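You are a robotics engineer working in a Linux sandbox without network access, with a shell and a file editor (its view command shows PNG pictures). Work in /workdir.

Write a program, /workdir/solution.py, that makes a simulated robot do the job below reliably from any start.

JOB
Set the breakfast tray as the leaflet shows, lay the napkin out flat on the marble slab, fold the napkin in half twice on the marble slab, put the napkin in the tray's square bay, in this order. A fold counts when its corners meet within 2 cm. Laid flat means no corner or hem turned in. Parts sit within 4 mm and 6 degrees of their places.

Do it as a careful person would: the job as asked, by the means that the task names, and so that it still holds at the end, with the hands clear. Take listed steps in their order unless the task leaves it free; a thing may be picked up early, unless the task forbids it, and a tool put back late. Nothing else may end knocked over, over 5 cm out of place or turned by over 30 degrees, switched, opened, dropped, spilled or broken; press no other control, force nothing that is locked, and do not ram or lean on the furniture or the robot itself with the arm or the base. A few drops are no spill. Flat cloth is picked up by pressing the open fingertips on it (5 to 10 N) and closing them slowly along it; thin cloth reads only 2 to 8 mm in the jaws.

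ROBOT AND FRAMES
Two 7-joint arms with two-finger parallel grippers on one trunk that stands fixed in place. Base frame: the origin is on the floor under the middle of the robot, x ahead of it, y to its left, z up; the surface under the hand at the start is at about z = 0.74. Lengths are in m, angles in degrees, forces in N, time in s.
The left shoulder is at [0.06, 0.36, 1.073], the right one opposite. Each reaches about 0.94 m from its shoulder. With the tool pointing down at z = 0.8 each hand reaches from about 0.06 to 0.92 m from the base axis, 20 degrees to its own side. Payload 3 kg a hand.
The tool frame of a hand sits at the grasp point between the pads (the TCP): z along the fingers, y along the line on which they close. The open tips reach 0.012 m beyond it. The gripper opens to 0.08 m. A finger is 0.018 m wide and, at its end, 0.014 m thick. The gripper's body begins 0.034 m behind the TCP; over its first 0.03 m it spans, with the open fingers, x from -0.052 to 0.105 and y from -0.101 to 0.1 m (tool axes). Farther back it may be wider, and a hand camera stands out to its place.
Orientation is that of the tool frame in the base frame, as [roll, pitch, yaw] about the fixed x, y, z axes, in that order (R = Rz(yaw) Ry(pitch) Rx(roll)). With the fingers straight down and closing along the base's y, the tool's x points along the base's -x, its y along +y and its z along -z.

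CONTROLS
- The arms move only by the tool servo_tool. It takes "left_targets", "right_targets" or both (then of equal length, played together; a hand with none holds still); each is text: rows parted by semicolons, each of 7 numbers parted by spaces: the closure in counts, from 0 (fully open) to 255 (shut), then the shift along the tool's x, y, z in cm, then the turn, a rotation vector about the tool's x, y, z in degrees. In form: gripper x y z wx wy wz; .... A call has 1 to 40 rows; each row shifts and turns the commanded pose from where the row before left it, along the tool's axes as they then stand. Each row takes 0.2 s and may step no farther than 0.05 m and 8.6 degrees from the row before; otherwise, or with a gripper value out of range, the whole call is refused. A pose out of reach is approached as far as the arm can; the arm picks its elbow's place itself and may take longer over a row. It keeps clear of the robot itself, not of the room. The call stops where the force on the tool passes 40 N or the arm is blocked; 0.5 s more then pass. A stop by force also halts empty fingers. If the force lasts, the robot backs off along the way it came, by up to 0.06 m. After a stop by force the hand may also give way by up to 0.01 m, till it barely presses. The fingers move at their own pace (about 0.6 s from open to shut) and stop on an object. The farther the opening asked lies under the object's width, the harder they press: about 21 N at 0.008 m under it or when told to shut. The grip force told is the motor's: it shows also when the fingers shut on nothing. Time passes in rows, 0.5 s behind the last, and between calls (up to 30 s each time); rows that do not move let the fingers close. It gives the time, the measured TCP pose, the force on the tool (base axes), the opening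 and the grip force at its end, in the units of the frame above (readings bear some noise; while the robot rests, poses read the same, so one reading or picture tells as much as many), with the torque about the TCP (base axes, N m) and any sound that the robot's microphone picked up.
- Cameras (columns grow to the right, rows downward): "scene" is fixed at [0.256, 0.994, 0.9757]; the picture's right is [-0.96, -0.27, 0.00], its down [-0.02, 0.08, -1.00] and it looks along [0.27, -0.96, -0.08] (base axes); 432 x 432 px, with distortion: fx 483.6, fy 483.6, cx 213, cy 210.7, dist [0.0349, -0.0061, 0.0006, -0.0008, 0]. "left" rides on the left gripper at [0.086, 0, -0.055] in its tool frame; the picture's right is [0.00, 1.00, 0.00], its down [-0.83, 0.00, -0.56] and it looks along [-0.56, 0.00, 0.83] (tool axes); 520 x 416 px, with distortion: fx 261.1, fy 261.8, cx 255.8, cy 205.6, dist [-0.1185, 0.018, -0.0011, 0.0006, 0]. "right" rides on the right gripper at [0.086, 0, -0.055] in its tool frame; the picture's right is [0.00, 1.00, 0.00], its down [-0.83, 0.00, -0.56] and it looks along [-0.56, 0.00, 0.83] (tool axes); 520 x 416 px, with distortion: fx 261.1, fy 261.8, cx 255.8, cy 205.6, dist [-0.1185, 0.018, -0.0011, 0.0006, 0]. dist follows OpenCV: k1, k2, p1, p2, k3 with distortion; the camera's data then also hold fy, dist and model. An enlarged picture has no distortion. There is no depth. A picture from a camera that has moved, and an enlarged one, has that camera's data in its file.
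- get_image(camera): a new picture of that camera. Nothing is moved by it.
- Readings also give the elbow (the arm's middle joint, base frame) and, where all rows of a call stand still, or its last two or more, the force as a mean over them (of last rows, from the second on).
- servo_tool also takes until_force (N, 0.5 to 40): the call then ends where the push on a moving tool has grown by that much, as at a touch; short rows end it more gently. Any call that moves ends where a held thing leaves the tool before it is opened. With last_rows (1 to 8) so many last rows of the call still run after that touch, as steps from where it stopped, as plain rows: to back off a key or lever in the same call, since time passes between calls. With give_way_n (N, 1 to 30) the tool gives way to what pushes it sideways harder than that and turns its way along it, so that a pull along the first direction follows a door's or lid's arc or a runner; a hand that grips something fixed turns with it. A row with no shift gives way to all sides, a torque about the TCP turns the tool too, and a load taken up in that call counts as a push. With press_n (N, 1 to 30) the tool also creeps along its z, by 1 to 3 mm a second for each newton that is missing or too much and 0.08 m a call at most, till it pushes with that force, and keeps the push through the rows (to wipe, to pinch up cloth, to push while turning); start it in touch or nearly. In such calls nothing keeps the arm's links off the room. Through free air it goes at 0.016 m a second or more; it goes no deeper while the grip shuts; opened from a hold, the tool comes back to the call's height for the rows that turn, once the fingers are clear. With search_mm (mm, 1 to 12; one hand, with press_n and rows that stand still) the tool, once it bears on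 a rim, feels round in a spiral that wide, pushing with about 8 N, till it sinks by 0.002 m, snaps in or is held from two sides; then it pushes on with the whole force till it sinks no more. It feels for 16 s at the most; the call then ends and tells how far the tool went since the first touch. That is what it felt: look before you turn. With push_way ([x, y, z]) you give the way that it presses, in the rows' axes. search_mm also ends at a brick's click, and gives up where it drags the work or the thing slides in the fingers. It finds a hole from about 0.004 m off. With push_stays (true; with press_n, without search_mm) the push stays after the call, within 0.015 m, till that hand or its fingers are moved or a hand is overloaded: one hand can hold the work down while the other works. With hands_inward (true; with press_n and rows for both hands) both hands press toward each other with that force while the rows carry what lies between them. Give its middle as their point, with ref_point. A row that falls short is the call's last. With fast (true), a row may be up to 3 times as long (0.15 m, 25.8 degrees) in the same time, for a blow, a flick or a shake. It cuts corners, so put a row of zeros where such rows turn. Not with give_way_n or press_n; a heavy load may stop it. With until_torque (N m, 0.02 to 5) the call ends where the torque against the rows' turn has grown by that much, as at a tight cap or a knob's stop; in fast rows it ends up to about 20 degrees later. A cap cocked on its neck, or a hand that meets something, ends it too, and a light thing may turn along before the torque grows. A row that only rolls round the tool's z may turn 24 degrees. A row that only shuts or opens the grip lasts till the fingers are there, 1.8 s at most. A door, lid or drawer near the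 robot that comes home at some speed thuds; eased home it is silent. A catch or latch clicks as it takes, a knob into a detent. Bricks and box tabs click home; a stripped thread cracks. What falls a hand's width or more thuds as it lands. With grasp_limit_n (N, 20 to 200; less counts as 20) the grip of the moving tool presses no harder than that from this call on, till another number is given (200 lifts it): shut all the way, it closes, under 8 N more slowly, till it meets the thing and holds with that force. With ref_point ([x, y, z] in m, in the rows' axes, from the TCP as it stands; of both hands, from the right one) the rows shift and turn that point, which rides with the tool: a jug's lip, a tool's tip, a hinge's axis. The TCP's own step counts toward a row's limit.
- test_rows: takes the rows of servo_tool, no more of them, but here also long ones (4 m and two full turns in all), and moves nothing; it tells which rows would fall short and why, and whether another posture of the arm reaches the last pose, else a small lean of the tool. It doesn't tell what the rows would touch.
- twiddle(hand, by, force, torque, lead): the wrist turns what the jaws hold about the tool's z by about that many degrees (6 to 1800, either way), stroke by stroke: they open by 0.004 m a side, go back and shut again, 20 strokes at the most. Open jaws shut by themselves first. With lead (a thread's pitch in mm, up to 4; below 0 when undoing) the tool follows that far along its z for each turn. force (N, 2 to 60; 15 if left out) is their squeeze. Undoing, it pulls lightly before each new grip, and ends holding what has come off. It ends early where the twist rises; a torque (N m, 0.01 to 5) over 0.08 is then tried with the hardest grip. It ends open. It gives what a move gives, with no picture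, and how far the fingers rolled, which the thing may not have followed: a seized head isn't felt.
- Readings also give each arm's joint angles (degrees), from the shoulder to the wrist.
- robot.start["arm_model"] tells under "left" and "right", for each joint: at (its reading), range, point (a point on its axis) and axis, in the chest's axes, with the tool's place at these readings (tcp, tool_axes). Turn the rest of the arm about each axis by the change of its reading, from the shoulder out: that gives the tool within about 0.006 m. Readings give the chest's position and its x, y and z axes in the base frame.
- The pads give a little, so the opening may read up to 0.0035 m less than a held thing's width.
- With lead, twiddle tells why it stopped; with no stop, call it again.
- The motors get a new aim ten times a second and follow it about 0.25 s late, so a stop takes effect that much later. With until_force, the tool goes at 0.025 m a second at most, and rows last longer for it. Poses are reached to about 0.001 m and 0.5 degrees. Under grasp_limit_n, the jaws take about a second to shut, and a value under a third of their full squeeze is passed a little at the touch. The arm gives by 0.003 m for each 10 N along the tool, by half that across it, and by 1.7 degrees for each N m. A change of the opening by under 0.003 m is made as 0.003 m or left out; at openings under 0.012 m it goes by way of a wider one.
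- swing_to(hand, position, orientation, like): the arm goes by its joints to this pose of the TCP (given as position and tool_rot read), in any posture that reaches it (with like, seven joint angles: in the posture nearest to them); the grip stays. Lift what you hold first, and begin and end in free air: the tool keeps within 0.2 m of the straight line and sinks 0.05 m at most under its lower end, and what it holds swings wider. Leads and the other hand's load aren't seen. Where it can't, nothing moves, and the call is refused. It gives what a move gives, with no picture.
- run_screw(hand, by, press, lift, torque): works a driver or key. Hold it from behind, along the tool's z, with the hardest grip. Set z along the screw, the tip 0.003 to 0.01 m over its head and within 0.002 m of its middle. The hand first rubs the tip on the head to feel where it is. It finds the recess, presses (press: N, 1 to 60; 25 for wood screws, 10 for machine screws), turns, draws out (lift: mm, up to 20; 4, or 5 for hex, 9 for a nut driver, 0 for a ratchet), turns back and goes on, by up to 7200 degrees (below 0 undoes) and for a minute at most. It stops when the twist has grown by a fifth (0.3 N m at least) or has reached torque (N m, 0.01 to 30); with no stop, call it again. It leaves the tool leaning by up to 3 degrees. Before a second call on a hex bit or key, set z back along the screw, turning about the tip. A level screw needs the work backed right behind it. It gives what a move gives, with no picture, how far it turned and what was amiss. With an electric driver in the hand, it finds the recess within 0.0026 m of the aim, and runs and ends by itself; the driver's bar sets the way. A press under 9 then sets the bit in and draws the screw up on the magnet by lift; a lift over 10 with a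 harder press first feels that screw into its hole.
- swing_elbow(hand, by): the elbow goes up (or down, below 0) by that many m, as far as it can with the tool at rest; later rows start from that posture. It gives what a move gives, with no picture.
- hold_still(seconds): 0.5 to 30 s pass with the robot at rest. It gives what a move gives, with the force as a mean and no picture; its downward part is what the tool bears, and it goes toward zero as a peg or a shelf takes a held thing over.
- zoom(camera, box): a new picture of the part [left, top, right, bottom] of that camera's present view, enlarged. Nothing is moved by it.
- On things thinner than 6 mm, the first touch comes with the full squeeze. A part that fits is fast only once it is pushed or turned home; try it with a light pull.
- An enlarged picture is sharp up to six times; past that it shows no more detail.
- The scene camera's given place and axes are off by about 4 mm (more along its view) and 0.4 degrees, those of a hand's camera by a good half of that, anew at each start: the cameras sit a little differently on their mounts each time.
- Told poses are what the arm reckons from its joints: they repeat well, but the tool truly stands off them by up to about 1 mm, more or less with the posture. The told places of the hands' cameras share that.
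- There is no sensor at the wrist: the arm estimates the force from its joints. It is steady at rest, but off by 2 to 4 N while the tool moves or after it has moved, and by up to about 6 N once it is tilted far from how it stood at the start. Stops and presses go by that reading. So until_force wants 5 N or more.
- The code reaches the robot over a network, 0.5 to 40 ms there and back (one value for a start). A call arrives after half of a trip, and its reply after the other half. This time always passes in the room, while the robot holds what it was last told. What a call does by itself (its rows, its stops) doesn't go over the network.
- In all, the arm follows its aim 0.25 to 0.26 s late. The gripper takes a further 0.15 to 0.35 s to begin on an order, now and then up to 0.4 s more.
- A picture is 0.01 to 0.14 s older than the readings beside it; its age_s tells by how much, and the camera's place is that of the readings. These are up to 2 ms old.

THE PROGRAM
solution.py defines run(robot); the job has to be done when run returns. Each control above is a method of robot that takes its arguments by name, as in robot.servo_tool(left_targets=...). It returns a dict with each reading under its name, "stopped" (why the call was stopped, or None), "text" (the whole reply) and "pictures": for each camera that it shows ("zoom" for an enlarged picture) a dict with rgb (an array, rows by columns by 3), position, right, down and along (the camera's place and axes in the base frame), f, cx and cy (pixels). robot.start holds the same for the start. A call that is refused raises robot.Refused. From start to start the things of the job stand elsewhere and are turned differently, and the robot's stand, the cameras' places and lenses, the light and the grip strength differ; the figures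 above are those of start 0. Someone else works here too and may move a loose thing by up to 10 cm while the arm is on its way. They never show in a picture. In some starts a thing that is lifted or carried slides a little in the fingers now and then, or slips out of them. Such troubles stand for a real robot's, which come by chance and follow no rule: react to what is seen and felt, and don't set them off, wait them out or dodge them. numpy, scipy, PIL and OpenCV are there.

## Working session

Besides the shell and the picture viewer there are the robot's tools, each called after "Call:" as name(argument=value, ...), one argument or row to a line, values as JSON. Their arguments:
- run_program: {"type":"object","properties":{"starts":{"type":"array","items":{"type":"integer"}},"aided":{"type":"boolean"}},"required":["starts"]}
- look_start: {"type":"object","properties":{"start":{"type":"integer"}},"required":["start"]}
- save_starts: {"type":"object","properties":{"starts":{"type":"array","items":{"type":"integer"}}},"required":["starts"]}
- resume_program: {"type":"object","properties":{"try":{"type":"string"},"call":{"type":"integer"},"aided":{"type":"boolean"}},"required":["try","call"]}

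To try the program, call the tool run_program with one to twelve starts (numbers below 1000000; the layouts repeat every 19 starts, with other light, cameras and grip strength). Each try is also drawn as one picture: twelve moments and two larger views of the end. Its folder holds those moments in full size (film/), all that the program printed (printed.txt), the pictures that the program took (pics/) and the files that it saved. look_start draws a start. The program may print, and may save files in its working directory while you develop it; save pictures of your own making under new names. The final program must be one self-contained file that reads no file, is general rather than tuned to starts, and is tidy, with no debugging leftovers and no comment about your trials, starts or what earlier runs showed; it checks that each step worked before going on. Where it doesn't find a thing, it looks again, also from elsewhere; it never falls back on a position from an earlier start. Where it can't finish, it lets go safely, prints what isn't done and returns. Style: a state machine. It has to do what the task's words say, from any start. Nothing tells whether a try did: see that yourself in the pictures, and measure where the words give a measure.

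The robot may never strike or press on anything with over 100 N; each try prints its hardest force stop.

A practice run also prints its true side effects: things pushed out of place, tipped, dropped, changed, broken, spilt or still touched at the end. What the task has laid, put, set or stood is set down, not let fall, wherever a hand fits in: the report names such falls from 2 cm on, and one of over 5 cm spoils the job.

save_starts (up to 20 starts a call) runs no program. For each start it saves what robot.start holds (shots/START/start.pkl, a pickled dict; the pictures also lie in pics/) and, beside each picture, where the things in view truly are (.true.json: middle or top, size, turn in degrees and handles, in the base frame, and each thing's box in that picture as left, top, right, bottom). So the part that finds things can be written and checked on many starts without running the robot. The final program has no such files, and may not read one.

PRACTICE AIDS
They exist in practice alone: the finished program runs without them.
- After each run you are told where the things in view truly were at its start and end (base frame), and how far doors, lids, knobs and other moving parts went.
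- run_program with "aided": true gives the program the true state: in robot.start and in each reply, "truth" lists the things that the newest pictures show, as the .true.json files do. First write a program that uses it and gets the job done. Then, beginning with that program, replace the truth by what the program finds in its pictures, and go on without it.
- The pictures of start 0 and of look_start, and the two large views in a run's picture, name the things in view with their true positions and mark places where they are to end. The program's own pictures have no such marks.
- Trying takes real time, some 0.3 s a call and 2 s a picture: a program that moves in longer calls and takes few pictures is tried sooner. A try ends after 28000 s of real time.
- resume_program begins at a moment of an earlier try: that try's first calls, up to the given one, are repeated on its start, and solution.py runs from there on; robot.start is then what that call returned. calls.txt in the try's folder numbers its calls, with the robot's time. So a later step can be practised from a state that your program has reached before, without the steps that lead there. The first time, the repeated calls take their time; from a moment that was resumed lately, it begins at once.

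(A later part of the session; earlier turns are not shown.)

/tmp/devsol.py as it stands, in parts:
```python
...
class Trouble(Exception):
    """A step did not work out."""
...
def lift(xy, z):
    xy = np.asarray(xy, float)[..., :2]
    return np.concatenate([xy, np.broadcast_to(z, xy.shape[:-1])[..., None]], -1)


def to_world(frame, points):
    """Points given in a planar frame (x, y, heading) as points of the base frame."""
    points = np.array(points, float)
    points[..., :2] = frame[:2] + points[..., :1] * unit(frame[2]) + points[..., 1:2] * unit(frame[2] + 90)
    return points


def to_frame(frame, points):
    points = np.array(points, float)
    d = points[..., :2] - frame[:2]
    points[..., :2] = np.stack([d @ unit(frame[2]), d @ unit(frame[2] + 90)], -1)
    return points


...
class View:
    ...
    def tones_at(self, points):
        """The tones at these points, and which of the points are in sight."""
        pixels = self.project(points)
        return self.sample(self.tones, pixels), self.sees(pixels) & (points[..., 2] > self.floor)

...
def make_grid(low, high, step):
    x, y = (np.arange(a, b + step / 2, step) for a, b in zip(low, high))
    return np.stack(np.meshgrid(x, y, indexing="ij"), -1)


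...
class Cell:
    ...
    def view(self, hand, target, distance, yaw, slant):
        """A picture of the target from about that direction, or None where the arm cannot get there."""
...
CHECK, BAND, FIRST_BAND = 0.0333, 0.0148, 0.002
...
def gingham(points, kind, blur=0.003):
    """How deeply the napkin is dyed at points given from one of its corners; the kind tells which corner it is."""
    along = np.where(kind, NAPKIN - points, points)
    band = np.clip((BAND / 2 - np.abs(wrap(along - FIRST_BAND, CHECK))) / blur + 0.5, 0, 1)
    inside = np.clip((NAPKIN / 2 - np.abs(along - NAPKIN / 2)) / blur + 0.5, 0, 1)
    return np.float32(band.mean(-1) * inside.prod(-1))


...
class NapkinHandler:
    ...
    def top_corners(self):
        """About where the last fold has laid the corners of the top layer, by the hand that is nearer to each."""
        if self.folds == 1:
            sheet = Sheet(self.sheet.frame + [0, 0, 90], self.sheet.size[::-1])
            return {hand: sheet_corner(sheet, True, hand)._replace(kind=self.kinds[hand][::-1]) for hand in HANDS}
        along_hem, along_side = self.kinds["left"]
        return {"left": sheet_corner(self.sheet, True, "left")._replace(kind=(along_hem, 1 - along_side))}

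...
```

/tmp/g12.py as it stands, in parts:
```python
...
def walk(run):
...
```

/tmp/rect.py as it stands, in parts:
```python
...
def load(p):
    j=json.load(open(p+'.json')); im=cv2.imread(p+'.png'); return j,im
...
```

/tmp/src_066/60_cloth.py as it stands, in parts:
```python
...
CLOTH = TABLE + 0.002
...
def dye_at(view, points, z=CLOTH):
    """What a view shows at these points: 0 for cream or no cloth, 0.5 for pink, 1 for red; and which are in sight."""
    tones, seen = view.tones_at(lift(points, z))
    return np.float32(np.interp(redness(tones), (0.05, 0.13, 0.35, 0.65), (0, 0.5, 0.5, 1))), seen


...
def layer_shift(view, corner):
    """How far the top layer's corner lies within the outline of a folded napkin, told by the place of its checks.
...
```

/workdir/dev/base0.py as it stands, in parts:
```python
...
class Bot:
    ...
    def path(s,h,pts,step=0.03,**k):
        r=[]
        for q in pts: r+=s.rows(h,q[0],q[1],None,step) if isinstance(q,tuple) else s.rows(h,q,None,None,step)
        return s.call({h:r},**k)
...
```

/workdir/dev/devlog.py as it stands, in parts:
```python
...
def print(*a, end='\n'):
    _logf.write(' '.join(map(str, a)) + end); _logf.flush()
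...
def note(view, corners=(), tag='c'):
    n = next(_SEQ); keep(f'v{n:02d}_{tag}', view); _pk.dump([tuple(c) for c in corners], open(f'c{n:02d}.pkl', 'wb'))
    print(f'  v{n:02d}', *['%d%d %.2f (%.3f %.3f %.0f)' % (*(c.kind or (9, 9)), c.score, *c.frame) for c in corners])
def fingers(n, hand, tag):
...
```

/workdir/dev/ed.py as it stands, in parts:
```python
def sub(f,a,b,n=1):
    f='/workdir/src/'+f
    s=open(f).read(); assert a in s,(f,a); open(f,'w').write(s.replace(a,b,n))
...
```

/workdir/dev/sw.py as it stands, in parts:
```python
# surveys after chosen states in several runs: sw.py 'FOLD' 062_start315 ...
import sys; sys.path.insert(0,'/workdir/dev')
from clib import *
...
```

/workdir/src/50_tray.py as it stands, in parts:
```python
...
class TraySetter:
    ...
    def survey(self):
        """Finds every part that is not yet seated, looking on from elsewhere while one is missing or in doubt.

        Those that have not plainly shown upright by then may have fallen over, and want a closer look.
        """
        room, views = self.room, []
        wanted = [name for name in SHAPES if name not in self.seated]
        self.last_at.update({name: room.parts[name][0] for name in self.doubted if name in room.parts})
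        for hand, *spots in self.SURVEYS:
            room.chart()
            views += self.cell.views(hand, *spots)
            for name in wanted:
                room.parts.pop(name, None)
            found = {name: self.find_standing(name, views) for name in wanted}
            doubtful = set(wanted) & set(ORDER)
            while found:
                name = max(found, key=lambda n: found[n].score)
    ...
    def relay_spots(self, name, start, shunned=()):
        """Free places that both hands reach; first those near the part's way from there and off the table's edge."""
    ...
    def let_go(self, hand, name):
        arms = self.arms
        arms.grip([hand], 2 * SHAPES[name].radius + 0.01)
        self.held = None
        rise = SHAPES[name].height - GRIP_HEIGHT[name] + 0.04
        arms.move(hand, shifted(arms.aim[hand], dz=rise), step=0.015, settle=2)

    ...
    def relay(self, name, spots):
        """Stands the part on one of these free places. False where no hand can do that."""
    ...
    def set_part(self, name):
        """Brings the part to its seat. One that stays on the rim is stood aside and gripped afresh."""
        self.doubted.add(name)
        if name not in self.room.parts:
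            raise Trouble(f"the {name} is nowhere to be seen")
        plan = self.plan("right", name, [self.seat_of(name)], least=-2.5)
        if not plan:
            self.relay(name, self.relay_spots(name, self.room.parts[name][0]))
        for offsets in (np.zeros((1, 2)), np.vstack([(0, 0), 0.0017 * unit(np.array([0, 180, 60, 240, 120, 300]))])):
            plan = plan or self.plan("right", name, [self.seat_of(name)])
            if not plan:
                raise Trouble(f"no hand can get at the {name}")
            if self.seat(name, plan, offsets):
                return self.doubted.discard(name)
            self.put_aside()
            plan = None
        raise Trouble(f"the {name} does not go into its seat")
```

```bash
cd /tmp; grep -v "survey [pe]" o0.txt | cut -c1-330; sed -n 95,176p /workdir/src/60_cloth.py; python3 - <<'E'
import cv2,numpy as np,glob
ims=[]
for run,n in (('066_start418',578),('066_start418',659),('066_start418',1177),('066_start417',610),('066_start417',662),('066_start417',706)):
    im=cv2.imread(glob.glob(f'/workdir/runs/{run}/pics/{n}_zoom.png')[0]); print(im.shape)
    r=(im[...,2].astype(int)-im[...,1]>50)&(im[...,1].astype(int)-im[...,0]<12); r=cv2.morphologyEx(r.astype(np.uint8),cv2.MORPH_OPEN,np.ones((5,5)))
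    k,lab,st,_=cv2.connectedComponentsWithStats(cv2.dilate(r,np.ones((25,25)))); x,y,w,h,_=st[1+st[1:,4].argmax()]
    c=im[max(y-15,0):y+h+15,max(x-15,0):x+w+15]; s=520/max(c.shape[:2]); c=cv2.resize(c,None,fx=s,fy=s,interpolation=cv2.INTER_CUBIC)
    o=np.zeros((520,520,3),np.uint8); o[:c.shape[0],:c.shape[1]]=c[:520,:520]; cv2.putText(o,f'{run[-3:]} {n}',(4,16),0,.6,(0,255,0),2); ims.append(o)
cv2.imwrite('/tmp/a.png',np.vstack([np.hstack(ims[:3]),np.hstack(ims[3:])]))
E
```

```text
  survey salt shaker [ 0.604 -0.042  0.74 ] 0.11
  survey salt shaker [0.923 0.179 0.74 ] 0.16
  survey salt shaker [ 0.517 -0.124  0.74 ] 0.2
  fallen salt shaker (array([ 0.517, -0.124,  0.74 ]), array([0., 0., 1.]), np.float64(0.35)) (array([ 0.519, -0.141,  0.753]), array([-0.114,  0.993, -0.012]), np.float64(0.29)) (array([ 0.516, -0.125,  0.74 ]), array([0., 0., 1.]), np.float64(0.0))
  fallen salt shaker (array([ 0.517, -0.124,  0.74 ]), array([0., 0., 1.]), np.float64(0.35)) (array([ 0.516, -0.125,  0.757]), array([-0.003,  1.   , -0.004]), np.float64(0.32)) (array([ 0.516, -0.125,  0.74 ]), array([0., 0., 1.]), np.float64(0.0))
  fallen salt shaker (array([ 0.394, -0.194,  0.747]), array([0., 0., 1.]), np.float64(0.08)) (array([ 0.722, -0.383,  0.761]), array([-0.723,  0.69 , -0.012]), np.float64(0.33)) (array([ 0.388, -0.2  ,  0.747]), array([0., 0., 1.]), np.float64(0.0))
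  fallen salt shaker (array([ 0.517, -0.124,  0.74 ]), array([0., 0., 1.]), np.float64(0.35)) (array([0.728, 0.07 , 0.76 ]), array([-0.054,  0.999, -0.005]), np.float64(0.37)) (array([ 0.516, -0.125,  0.74 ]), array([0., 0., 1.]), np.float64(0.0))
=> (array([ 0.517, -0.124,  0.74 ]), array([0., 0., 1.])) {'salt shaker'} 21.738361835479736
  survey salt shaker [ 0.604 -0.042  0.74 ] 0.11
  survey salt shaker [0.923 0.179 0.74 ] 0.16
  survey salt shaker [ 0.517 -0.124  0.74 ] 0.2
  fallen salt shaker (array([ 0.566, -0.079,  0.74 ]), array([0., 0., 1.]), np.float64(0.14)) (array([ 0.533, -0.108,  0.757]), array([0.58 , 0.815, 0.016]), np.float64(0.23)) (array([ 0.56 , -0.085,  0.74 ]), array([0., 0., 1.]), np.float64(0.0))
  fallen salt shaker (array([ 0.517, -0.124,  0.74 ]), array([0., 0., 1.]), np.float64(0.35)) (array([ 0.505, -0.177,  0.76 ]), array([ 0.997, -0.051, -0.058]), np.float64(0.25)) (array([ 0.516, -0.125,  0.74 ]), array([0., 0., 1.]), np.float64(0.0))
  fallen salt shaker (array([ 0.394, -0.194,  0.747]), array([0., 0., 1.]), np.float64(0.08)) (array([ 0.722, -0.383,  0.761]), array([-0.723,  0.69 , -0.012]), np.float64(0.33)) (array([ 0.388, -0.2  ,  0.747]), array([0., 0., 1.]), np.float64(0.0))
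  fallen salt shaker (array([ 0.517, -0.124,  0.74 ]), array([0., 0., 1.]), np.float64(0.35)) (array([0.728, 0.07 , 0.76 ]), array([-0.054,  0.999, -0.005]), np.float64(0.37)) (array([ 0.516, -0.125,  0.74 ]), array([0., 0., 1.]), np.float64(0.0))
=> (array([ 0.517, -0.124,  0.74 ]), array([0., 0., 1.])) {'salt shaker'} 22.063673496246338
  survey salt shaker [0.372 0.252 0.74 ] 0.08
  survey salt shaker [0.923 0.179 0.74 ] 0.16
  survey salt shaker [ 0.517 -0.124  0.74 ] 0.2
  fallen salt shaker (array([ 0.517, -0.124,  0.74 ]), array([0., 0., 1.]), np.float64(0.35)) (array([0.728, 0.07 , 0.76 ]), array([-0.054,  0.999, -0.005]), np.float64(0.37)) (array([ 0.516, -0.125,  0.74 ]), array([0., 0., 1.]), np.float64(0.0))
=> (array([0.728, 0.07 , 0.76 ]), array([-0.054,  0.999, -0.005])) {'salt shaker'} 14.34953498840332
  fallen salt shaker (array([ 0.517, -0.124,  0.74 ]), array([0., 0., 1.]), np.float64(0.35)) (array([ 0.516, -0.128,  0.759]), array([-0.055,  0.998, -0.008]), np.float64(0.36)) (array([ 0.516, -0.125,  0.74 ]), array([0., 0., 1.]), np.float64(0.0))
Find(foot=array([ 0.516, -0.128,  0.759]), axis=array([-0.055,  0.998, -0.008]), score=np.float64(0.35744735564227303))


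def sheet_corner(sheet, far, hand):
    """The corner of a sheet's rectangle at its far or near end, on that hand's side."""
    signs = np.array([1 if far else -1, SIDE[hand]])
    tip = to_world(sheet.frame, signs * sheet.size / 2)
    return Corner(np.append(tip, sheet.frame[2] + bearing(-signs) - 45), None, 0)


def find_sheet(view, grid, heading):
    """The ground that the napkin covers, with the rectangle round it, turned nearest to that heading; or None."""
    step = norm(grid[1, 0] - grid[0, 0])
    shown, seen = dye_at(view, grid)
    dyed, light = (shown > 0.25) & seen, view.tones_at(lift(grid, CLOTH))[0][..., 2]
    if dyed.any():
        dyed &= light > np.median(light[dyed]) - DEEP_SHADE
    dyed = cv2.morphologyEx(np.uint8(dyed), cv2.MORPH_OPEN, np.ones((3, 3)))
    reach = round(0.02 / step)
    disc = cv2.getStructuringElement(cv2.MORPH_ELLIPSE, (2 * reach + 1,) * 2)
    labels, count = ndimage.label(cv2.morphologyEx(np.pad(dyed, reach + 1), cv2.MORPH_CLOSE, disc))
    if not count:
        return None
    covered = ndimage.binary_fill_holes(labels == 1 + np.bincount(labels.ravel())[1:].argmax())
    covered = covered[reach + 1:-reach - 1, reach + 1:-reach - 1]
    points = grid[covered]
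    if len(points) * step ** 2 < 0.004:
        return None
    rim = max(cv2.findContours(np.uint8(covered), cv2.RETR_EXTERNAL, cv2.CHAIN_APPROX_NONE)[0], key=len)[::6, 0]
    middle, _, angle = cv2.minAreaRect(np.float32(points))
    frame = np.array([*middle, heading + wrap(angle - heading, 90)])
    size = np.ptp(to_frame(frame, points), axis=0)
    return Sheet(frame, size, len(points) * step ** 2 / np.prod(size + step / 2), points, grid[rim[:, 1], rim[:, 0]])


def end_between(view, left, right, z):
    """The end of the napkin between two places, with the checks behind it, by which it is known again."""
    frame, width = np.append((left + right) / 2, bearing(left - right) - 90), norm(left - right)
    points = make_grid((0.035, -width / 2 - 0.012), (0.115, width / 2 + 0.012), 0.005).reshape(-1, 2)
    return End(frame, width, points, dye_at(view, to_world(frame, points), z)[0])


def follow_end(view, end, z):
    """That end where the view shows it, near where it should be; or None."""
    frame, score = fit_patch(view, end.points, end.dyes, np.ones(len(end.points)), end.frame, 0.012, 5, z)
    print("  follow", (frame - end.frame) * [1000, 1000, 1], round(score, 2))  #dev
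    return end._replace(frame=frame) if score > 0.7 else None


def find_corners(view, low, high):
    """The corners of the napkin that lie open on bare ground within these bounds, the plainest first."""
    grid, around = make_grid(low - 0.072, high + 0.072, 0.002), make_grid((-0.072, -0.072), (0.072, 0.072), 0.002)
    shown, seen = dye_at(view, grid)
    plan = np.float32(np.where(seen, shown, 0.2))
    choices = [(heading, kind) for heading in np.arange(0, 360, 7.5) for kind in KINDS]
    misfits = []
    for heading, kind in choices:
        points = to_frame(np.array([0, 0, heading]), around)
        weights = corner_weight(points)
        misfits.append(cv2.matchTemplate(plan, gingham(points, kind, 0.005), cv2.TM_SQDIFF,
                                         mask=np.sqrt(weights / weights.sum())))
    least, choice = np.min(misfits, 0), np.argmin(misfits, 0)
    corners = []
    for i, j in np.argwhere((least == ndimage.minimum_filter(least, 21)) & (least < 0.04)):
        heading, kind = choices[choice[i, j]]
        corners.append(fit_corner(view, Corner(np.append(grid[i + 36, j + 36], heading), kind, 0)))
    return sorted(corners, key=lambda corner: -corner.score)


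def find_grips(view, sheet):
    """The places to take the napkin by: its open corners, and places on its rim, scored by their likeness to one."""
    corners = find_corners(view, sheet.points.min(0) - 0.02, sheet.points.max(0) + 0.02)
    grips = [corner for corner in corners if corner.score > 0.9]
    around = [sheet.points[norm(sheet.points - place) < 0.045] for place in sheet.rim]
    usual = np.percentile([len(points) for points in around], 70)
    for place, points in zip(sheet.rim, around):
        offs = [norm(corner.frame[:2] - place) for corner in corners]
        likeness = max([0.5] + [corner.score - off for corner, off in zip(corners, offs) if off < 0.03])
        if all(norm(grip.frame[:2] - place) > 0.04 for grip in grips if grip.kind):
            inward = bearing(points.mean(0) - place)
            grips.append(Corner(np.append(place - 0.005 * unit(inward), inward - 45), None,
                                likeness - 0.75 * max(len(points) / usual - 0.6, 0)))
    return sorted(grips, key=lambda grip: -grip.score)
(417, 520, 3)
(417, 520, 3)
(417, 520, 3)
(417, 520, 3)
(417, 520, 3)
(417, 520, 3)
```

View /tmp/a.png

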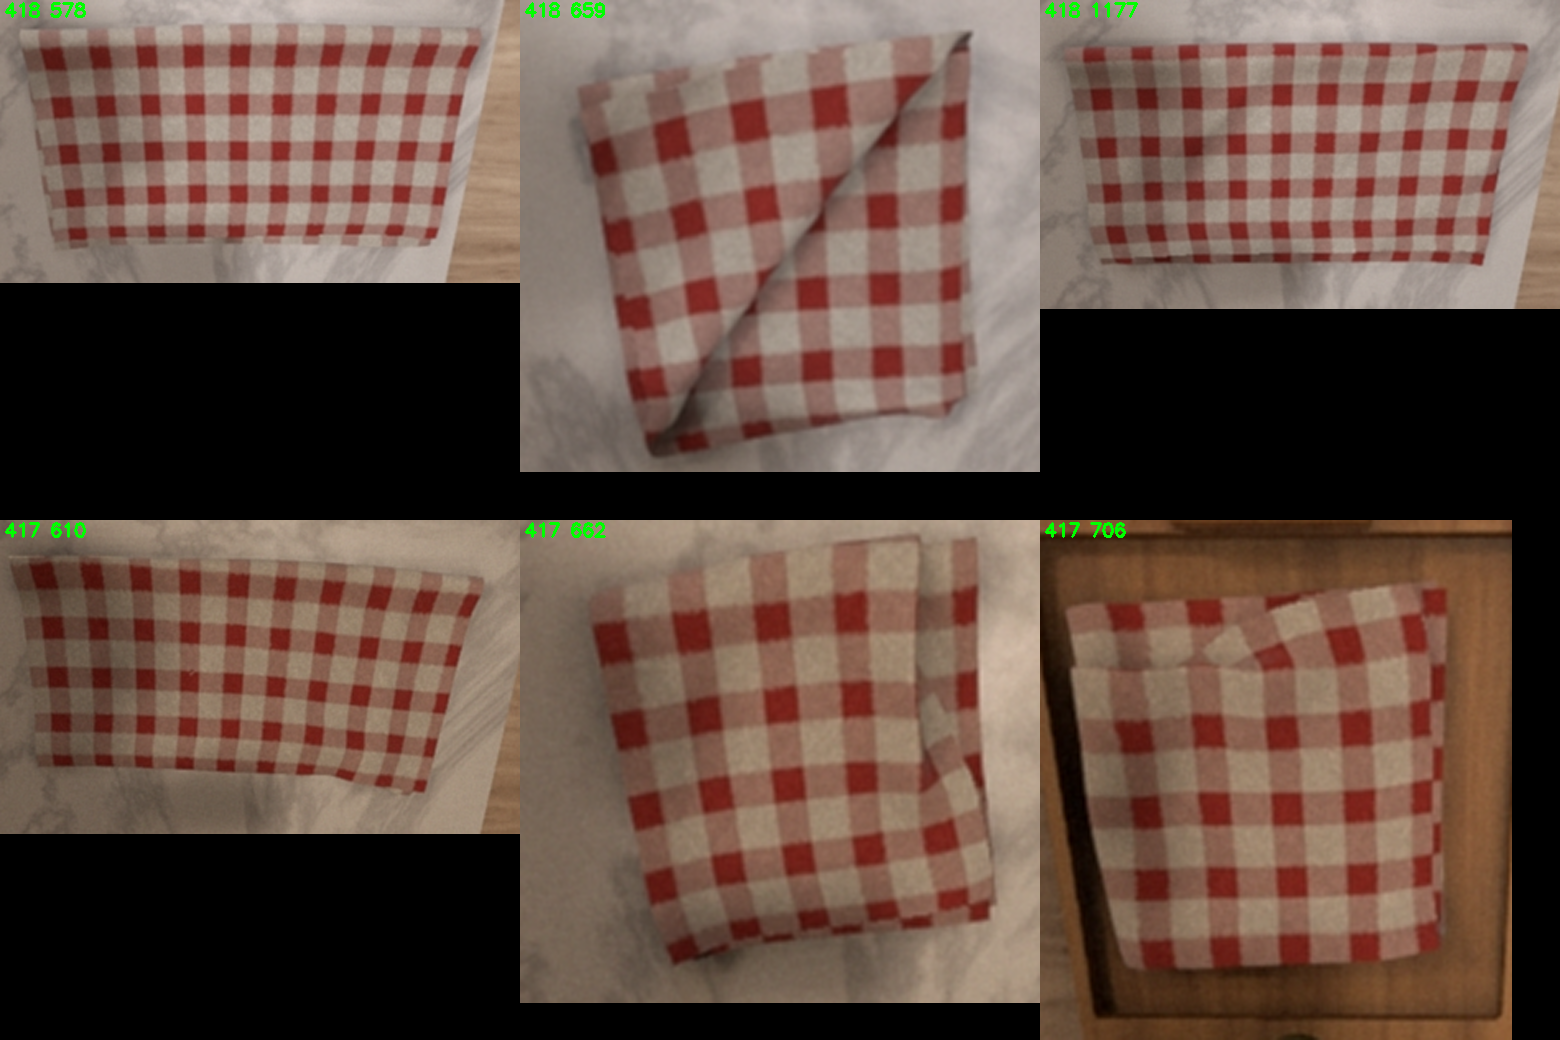

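```bash
cd /workdir; cat > /tmp/e2.py <<'E'
import sys; sys.path.insert(0,'/workdir/dev')
from ed import sub
sub('50_tray.py','''        self.last_at.update({name: room.parts[name][0] for name in self.doubted if name in room.parts})
''','')
sub('50_tray.py','''        self.held = None
        rise =''','''        self.held, self.last_at[name] = None, arms.aim[hand][:3]
        rise =''')
sub('50_tray.py','''            raise Trouble(f"the {name} is nowhere to be seen")
        plan =''','''            raise Trouble(f"the {name} is nowhere to be seen")
        self.last_at[name] = self.room.parts[name][0]
        plan =''')
sub('50_tray.py','''self.relay(name, self.relay_spots(name, self.room.parts[name][0]))''','''self.relay(name, self.relay_spots(name, self.last_at[name]))''')
E
python3 /tmp/e2.py; sed -n 1,94p src/60_cloth.py; for n in 401 403 404; do tail -1 runs/065_start$n/calls.txt; cat runs/065_start$n/printed.txt; done
cat > /tmp/c2.py <<'E'
from g12 import *
import pickle
out=[]
for run in sys.argv[2:]:
    for name,k,n in walk(run):
        if k>=2:
            g=make_grid((-.09,-.09),(.09,.09),.0015); w=to_world(n.sheet.frame,g)
            out.append((run,name,k,dye_at(n.view,w,CLOTH+.006)[0],n.view.tones_at(lift(w,CLOTH+.006))[0],n.sheet.size,max(layer_shift(n.view,t) for t in n.top_corners().values())))
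pickle.dump(out,open(sys.argv[1],'wb'))
E
cd /tmp; (timeout 100 python3 c2.py k2a.pkl 065_start400 065_start404 065_start405 065_start406 065_start407 065_start408 065_start409 065_start410 065_start411 &) ; time timeout 100 python3 c2.py k2b.pkl 066_start413 066_start415 066_start416 066_start417 066_start422 066_start429 065_start401 065_start403
```

```text
# ---------------------------------------------------------------- finding the napkin

NAPKIN = 0.32
CHECK, BAND, FIRST_BAND = 0.0333, 0.0148, 0.002
CLOTH = TABLE + 0.002
DEEP_SHADE = 1.25
KINDS = ((0, 0), (1, 0), (1, 1), (0, 1))

Corner = collections.namedtuple("Corner", "frame kind score")
Sheet = collections.namedtuple("Sheet", "frame size fill points rim", defaults=(1, None, None))
End = collections.namedtuple("End", "frame width points dyes")


def gingham(points, kind, blur=0.003):
    """How deeply the napkin is dyed at points given from one of its corners; the kind tells which corner it is."""
    along = np.where(kind, NAPKIN - points, points)
    band = np.clip((BAND / 2 - np.abs(wrap(along - FIRST_BAND, CHECK))) / blur + 0.5, 0, 1)
    inside = np.clip((NAPKIN / 2 - np.abs(along - NAPKIN / 2)) / blur + 0.5, 0, 1)
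    return np.float32(band.mean(-1) * inside.prod(-1))


def dye_at(view, points, z=CLOTH):
    """What a view shows at these points: 0 for cream or no cloth, 0.5 for pink, 1 for red; and which are in sight."""
    tones, seen = view.tones_at(lift(points, z))
    return np.float32(np.interp(redness(tones), (0.05, 0.13, 0.35, 0.65), (0, 0.5, 0.5, 1))), seen


def corner_weight(points):
    """How much each point about a corner counts: the cloth by its tip, and more so the bare ground beside it."""
    beyond, within = norm(np.minimum(points, 0)), norm(np.maximum(points, 0))
    ground = (beyond > 0.003) & (beyond < 0.019) & (within < 0.05)
    return np.float32(np.where(ground, 4.0, (beyond <= 0.003) & (within < 0.062)))


def fit_patch(view, points, dyes, weights, frame, shift, turn, z=CLOTH):
    """The frame near the given one at which the view shows these dyes best, and how well, up to 1."""
    step, swivel = min(0.003, shift / 2), np.degrees(1.3 / norm(points).max())
    frames = frames_around(frame, (shift, shift, turn), (step, step, swivel * step))
    while True:
        forward, left = (unit(frames[:, None, 2] + angle) for angle in (0, 90))
        shown, seen = dye_at(view, frames[:, None, :2] + points[:, :1] * forward + points[:, 1:] * left, z)
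        misfit = np.where(seen, (np.minimum(shown, dyes.max()) - dyes) ** 2, 0.04)
        scores = 1 - misfit @ weights / weights.sum() / 0.07
        frame = frames[scores.argmax()]
        if step < 0.0006:
            return frame, scores.max()
        step /= 2.5
        steps = np.array([step, step, swivel * step])
        frames = frames_around(frame, 2 * steps, steps)


def fit_corner(view, corner, shift=0.004, turn=8):
    """The corner where the view shows it. One of no kind is just a square end of cloth, of any number of layers."""
    points = make_grid((-0.018, -0.018), (0.068, 0.068), 0.003).reshape(-1, 2)
    points = points[corner_weight(points) > 0]
    weights = corner_weight(points)
    if corner.kind:
        dyes = gingham(points, corner.kind)
    else:
        dyes = np.float32(0.5 * np.clip(points / 0.003 + 0.5, 0, 1).prod(-1))
        weights = np.where(weights > 1, weights, 0.5)
    frame, score = fit_patch(view, points, dyes, weights, corner.frame, shift, turn)
    return Corner(frame, corner.kind, score)


def tip_cut(view, corner):
    """How much of a corner's hems does not show, as where its tip is tucked under."""
    points = make_grid((0.001, 0.001), (0.05, 0.05), 0.001).reshape(-1, 2)
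    points, cuts = points[points.sum(-1) < 0.05], np.arange(0, 0.045, 0.001)
    shown = np.minimum(dye_at(view, to_world(corner.frame, points))[0], 0.5)
    dyes = np.minimum(gingham(points, corner.kind), 0.5) * np.clip((points.sum(-1) - cuts[:, None]) / 0.004 + 0.5, 0, 1)
    return cuts[np.argmin(((shown - dyes) ** 2).sum(-1) + 20 * cuts)] - 0.004 * all(corner.kind)


def fit_checks(view, corner, low, high, shift, turn, z):
    """The corner as told by the checks on that part of its layer, even where its tip is bent or other layers show."""
    points = make_grid(low, high, 0.004).reshape(-1, 2)
    dyes = gingham(points, corner.kind, 0.004)
    frame, score = fit_patch(view, points, dyes, np.ones(len(points)), corner.frame, shift, turn, z)
    return Corner(frame, corner.kind, score)


def layer_shift(view, corner):
    """How far the top layer's corner lies within the outline of a folded napkin, told by the place of its checks.

    Endless where the checks do not run on evenly from there, as where a flap lies on them.
    """
    outline = fit_corner(view, corner._replace(kind=None), 0.012, 6).frame
    tip, face = (make_grid((0.004, 0.004), (side, side), side / 25).reshape(-1, 2) for side in (0.075, 0.135))
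    guess, z = np.append(to_world(outline, (0.0105, 0.0105)), outline[2]), CLOTH + 0.004
    frame, _ = fit_patch(view, tip, gingham(tip, corner.kind), np.ones(len(tip)), guess, 0.0155, 8, z)
    _, evenness = fit_patch(view, face, gingham(face, corner.kind, 0.005), np.ones(len(face)), frame, 0.004, 4, z)
    print("  even", round(evenness, 2))  #dev
    return to_frame(outline, frame[:2]).max() if evenness > 0.45 else np.inf
990 1845.0 s servo_tool
Trouble while folding the napkin: the napkin's end was not well caught.
Trouble while folding the napkin: the napkin's end was not well caught.
Trouble while folding the napkin: the napkin's end was not well caught.
Trouble while folding the napkin: the napkin's end was not well caught.
The tray is set, and the napkin lies folded in its bay.
1271 2411.3 s servo_tool
Trouble while seating a part: the pepper shaker is not where it was.
The tray is set, and the napkin lies folded in its bay.
658 1252.3 s servo_tool
The tray is set, and the napkin lies folded in its bay.
real	0m41.729s
user	0m38.211s
sys	0m3.929s
```

```bash
cd /tmp; cat > c3.py <<'E'
import pickle,numpy as np,cv2,sys,time
sys.path.insert(0,'/tmp')
from devsol import *
D=pickle.load(open('k2a.pkl','rb'))+pickle.load(open('k2b.pkl','rb'))
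def pleat(dye,size,half=0.018,inset=0.008):
    step=.0015; w=make_grid((-half,-half),(half,half),step); best=None
    n=w.shape[0]; k=int(round(CHECK/step))
    for turn in (-14,-7,0,7,14):
        p=to_frame(np.array([0,0,turn]),w)
        for a in np.arange(0,CHECK,CHECK/14):
            for b in np.arange(0,CHECK,CHECK/14):
                m=cv2.matchTemplate(dye,gingham(p+[.1+a,.1+b],(0,0),.004),cv2.TM_SQDIFF)/n/n
                best=m if best is None else np.minimum(best,m)
    c=np.abs(np.arange(best.shape[0])*step-.09+half)
    ok=(c[:,None]<size[0]/2-inset-half)&(c[None]<size[1]/2-inset-half)
    return (best*ok).max(),best*ok
ims=[]
for run,name,k,dye,tones,size,sh in D:
    t=time.time(); a,m=pleat(dye,size); b,_=pleat(dye,size,.018,.013); 
    print(run[-3:],name,k,'%.0f'%(sh*1000),'%.3f %.3f'%(a,b),'%.1fs'%(time.time()-t))
    im=cv2.cvtColor(np.uint8(np.clip(np.exp(tones[...,2])*1.5,0,255)),cv2.COLOR_GRAY2BGR); im[...,2]=np.clip(im[...,2]+dye*90,0,255)
    im=cv2.resize(im,(170,170)); cv2.putText(im,f'{run[-3:]} {k} {a:.3f}',(2,10),0,.4,(0,255,0)); ims.append(im)
while len(ims)%9: ims.append(0*ims[0])
cv2.imwrite('/tmp/a.png',np.vstack([np.hstack(ims[i:i+9]) for i in range(0,len(ims),9)]))
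E
time python3 c3.py | paste - - -
```

```text
400 492 2 8 0.020 0.020 0.4s	400 507 2 8 0.019 0.018 0.4s	400 538 3 5 0.018 0.018 0.4s
404 658 2 6 0.021 0.021 0.3s	404 673 2 6 0.022 0.021 0.4s	404 700 3 6 0.021 0.021 0.4s
405 575 2 3 0.027 0.027 0.4s	405 590 2 3 0.024 0.024 0.4s	405 619 3 5 0.023 0.023 0.3s
406 530 2 3 0.022 0.022 0.4s	406 546 2 5 0.023 0.022 0.4s	406 576 3 3 0.020 0.020 0.4s
407 563 2 7 0.021 0.020 0.4s	407 578 2 7 0.020 0.019 0.4s	407 605 3 5 0.021 0.018 0.4s
408 543 2 7 0.020 0.019 0.4s	408 558 2 7 0.022 0.022 0.4s	408 589 3 5 0.021 0.021 0.4s
409 606 2 8 0.022 0.018 0.4s	409 622 2 8 0.022 0.019 0.4s	409 650 3 8 0.022 0.022 0.4s
410 570 2 8 0.039 0.021 0.4s	410 585 2 7 0.036 0.022 0.4s	410 614 3 18 0.030 0.020 0.4s
411 513 2 7 0.021 0.021 0.4s	411 528 2 8 0.020 0.020 0.4s	411 556 3 7 0.018 0.018 0.4s
413 574 2 7 0.022 0.022 0.4s	413 589 2 8 0.023 0.023 0.4s	413 617 3 7 0.019 0.018 0.4s
415 529 2 11 0.069 0.032 0.4s	415 544 2 8 0.035 0.031 0.4s	415 574 3 7 0.047 0.046 0.4s
416 592 2 6 0.018 0.018 0.4s	416 608 2 7 0.019 0.018 0.4s	416 638 3 6 0.018 0.018 0.4s
417 662 2 13 0.126 0.124 0.4s	417 676 2 10 0.127 0.127 0.4s	417 706 3 14 0.128 0.128 0.4s
422 562 2 12 0.020 0.020 0.4s	422 577 2 9 0.021 0.021 0.4s	422 606 3 9 0.019 0.019 0.4s
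429 791 2 5 0.024 0.024 0.4s	429 805 2 5 0.021 0.021 0.4s	429 834 3 5 0.032 0.029 0.4s
401 998 2 6 0.030 0.020 0.4s	401 1014 2 5 0.026 0.021 0.4s	401 1044 3 5 0.018 0.018 0.4s
403 1286 2 3 0.022 0.022 0.4s	403 1300 2 5 0.021 0.021 0.4s	403 1329 3 4 0.018 0.018 0.4s
real	0m19.447s
user	0m19.571s
sys	0m0.052s
```

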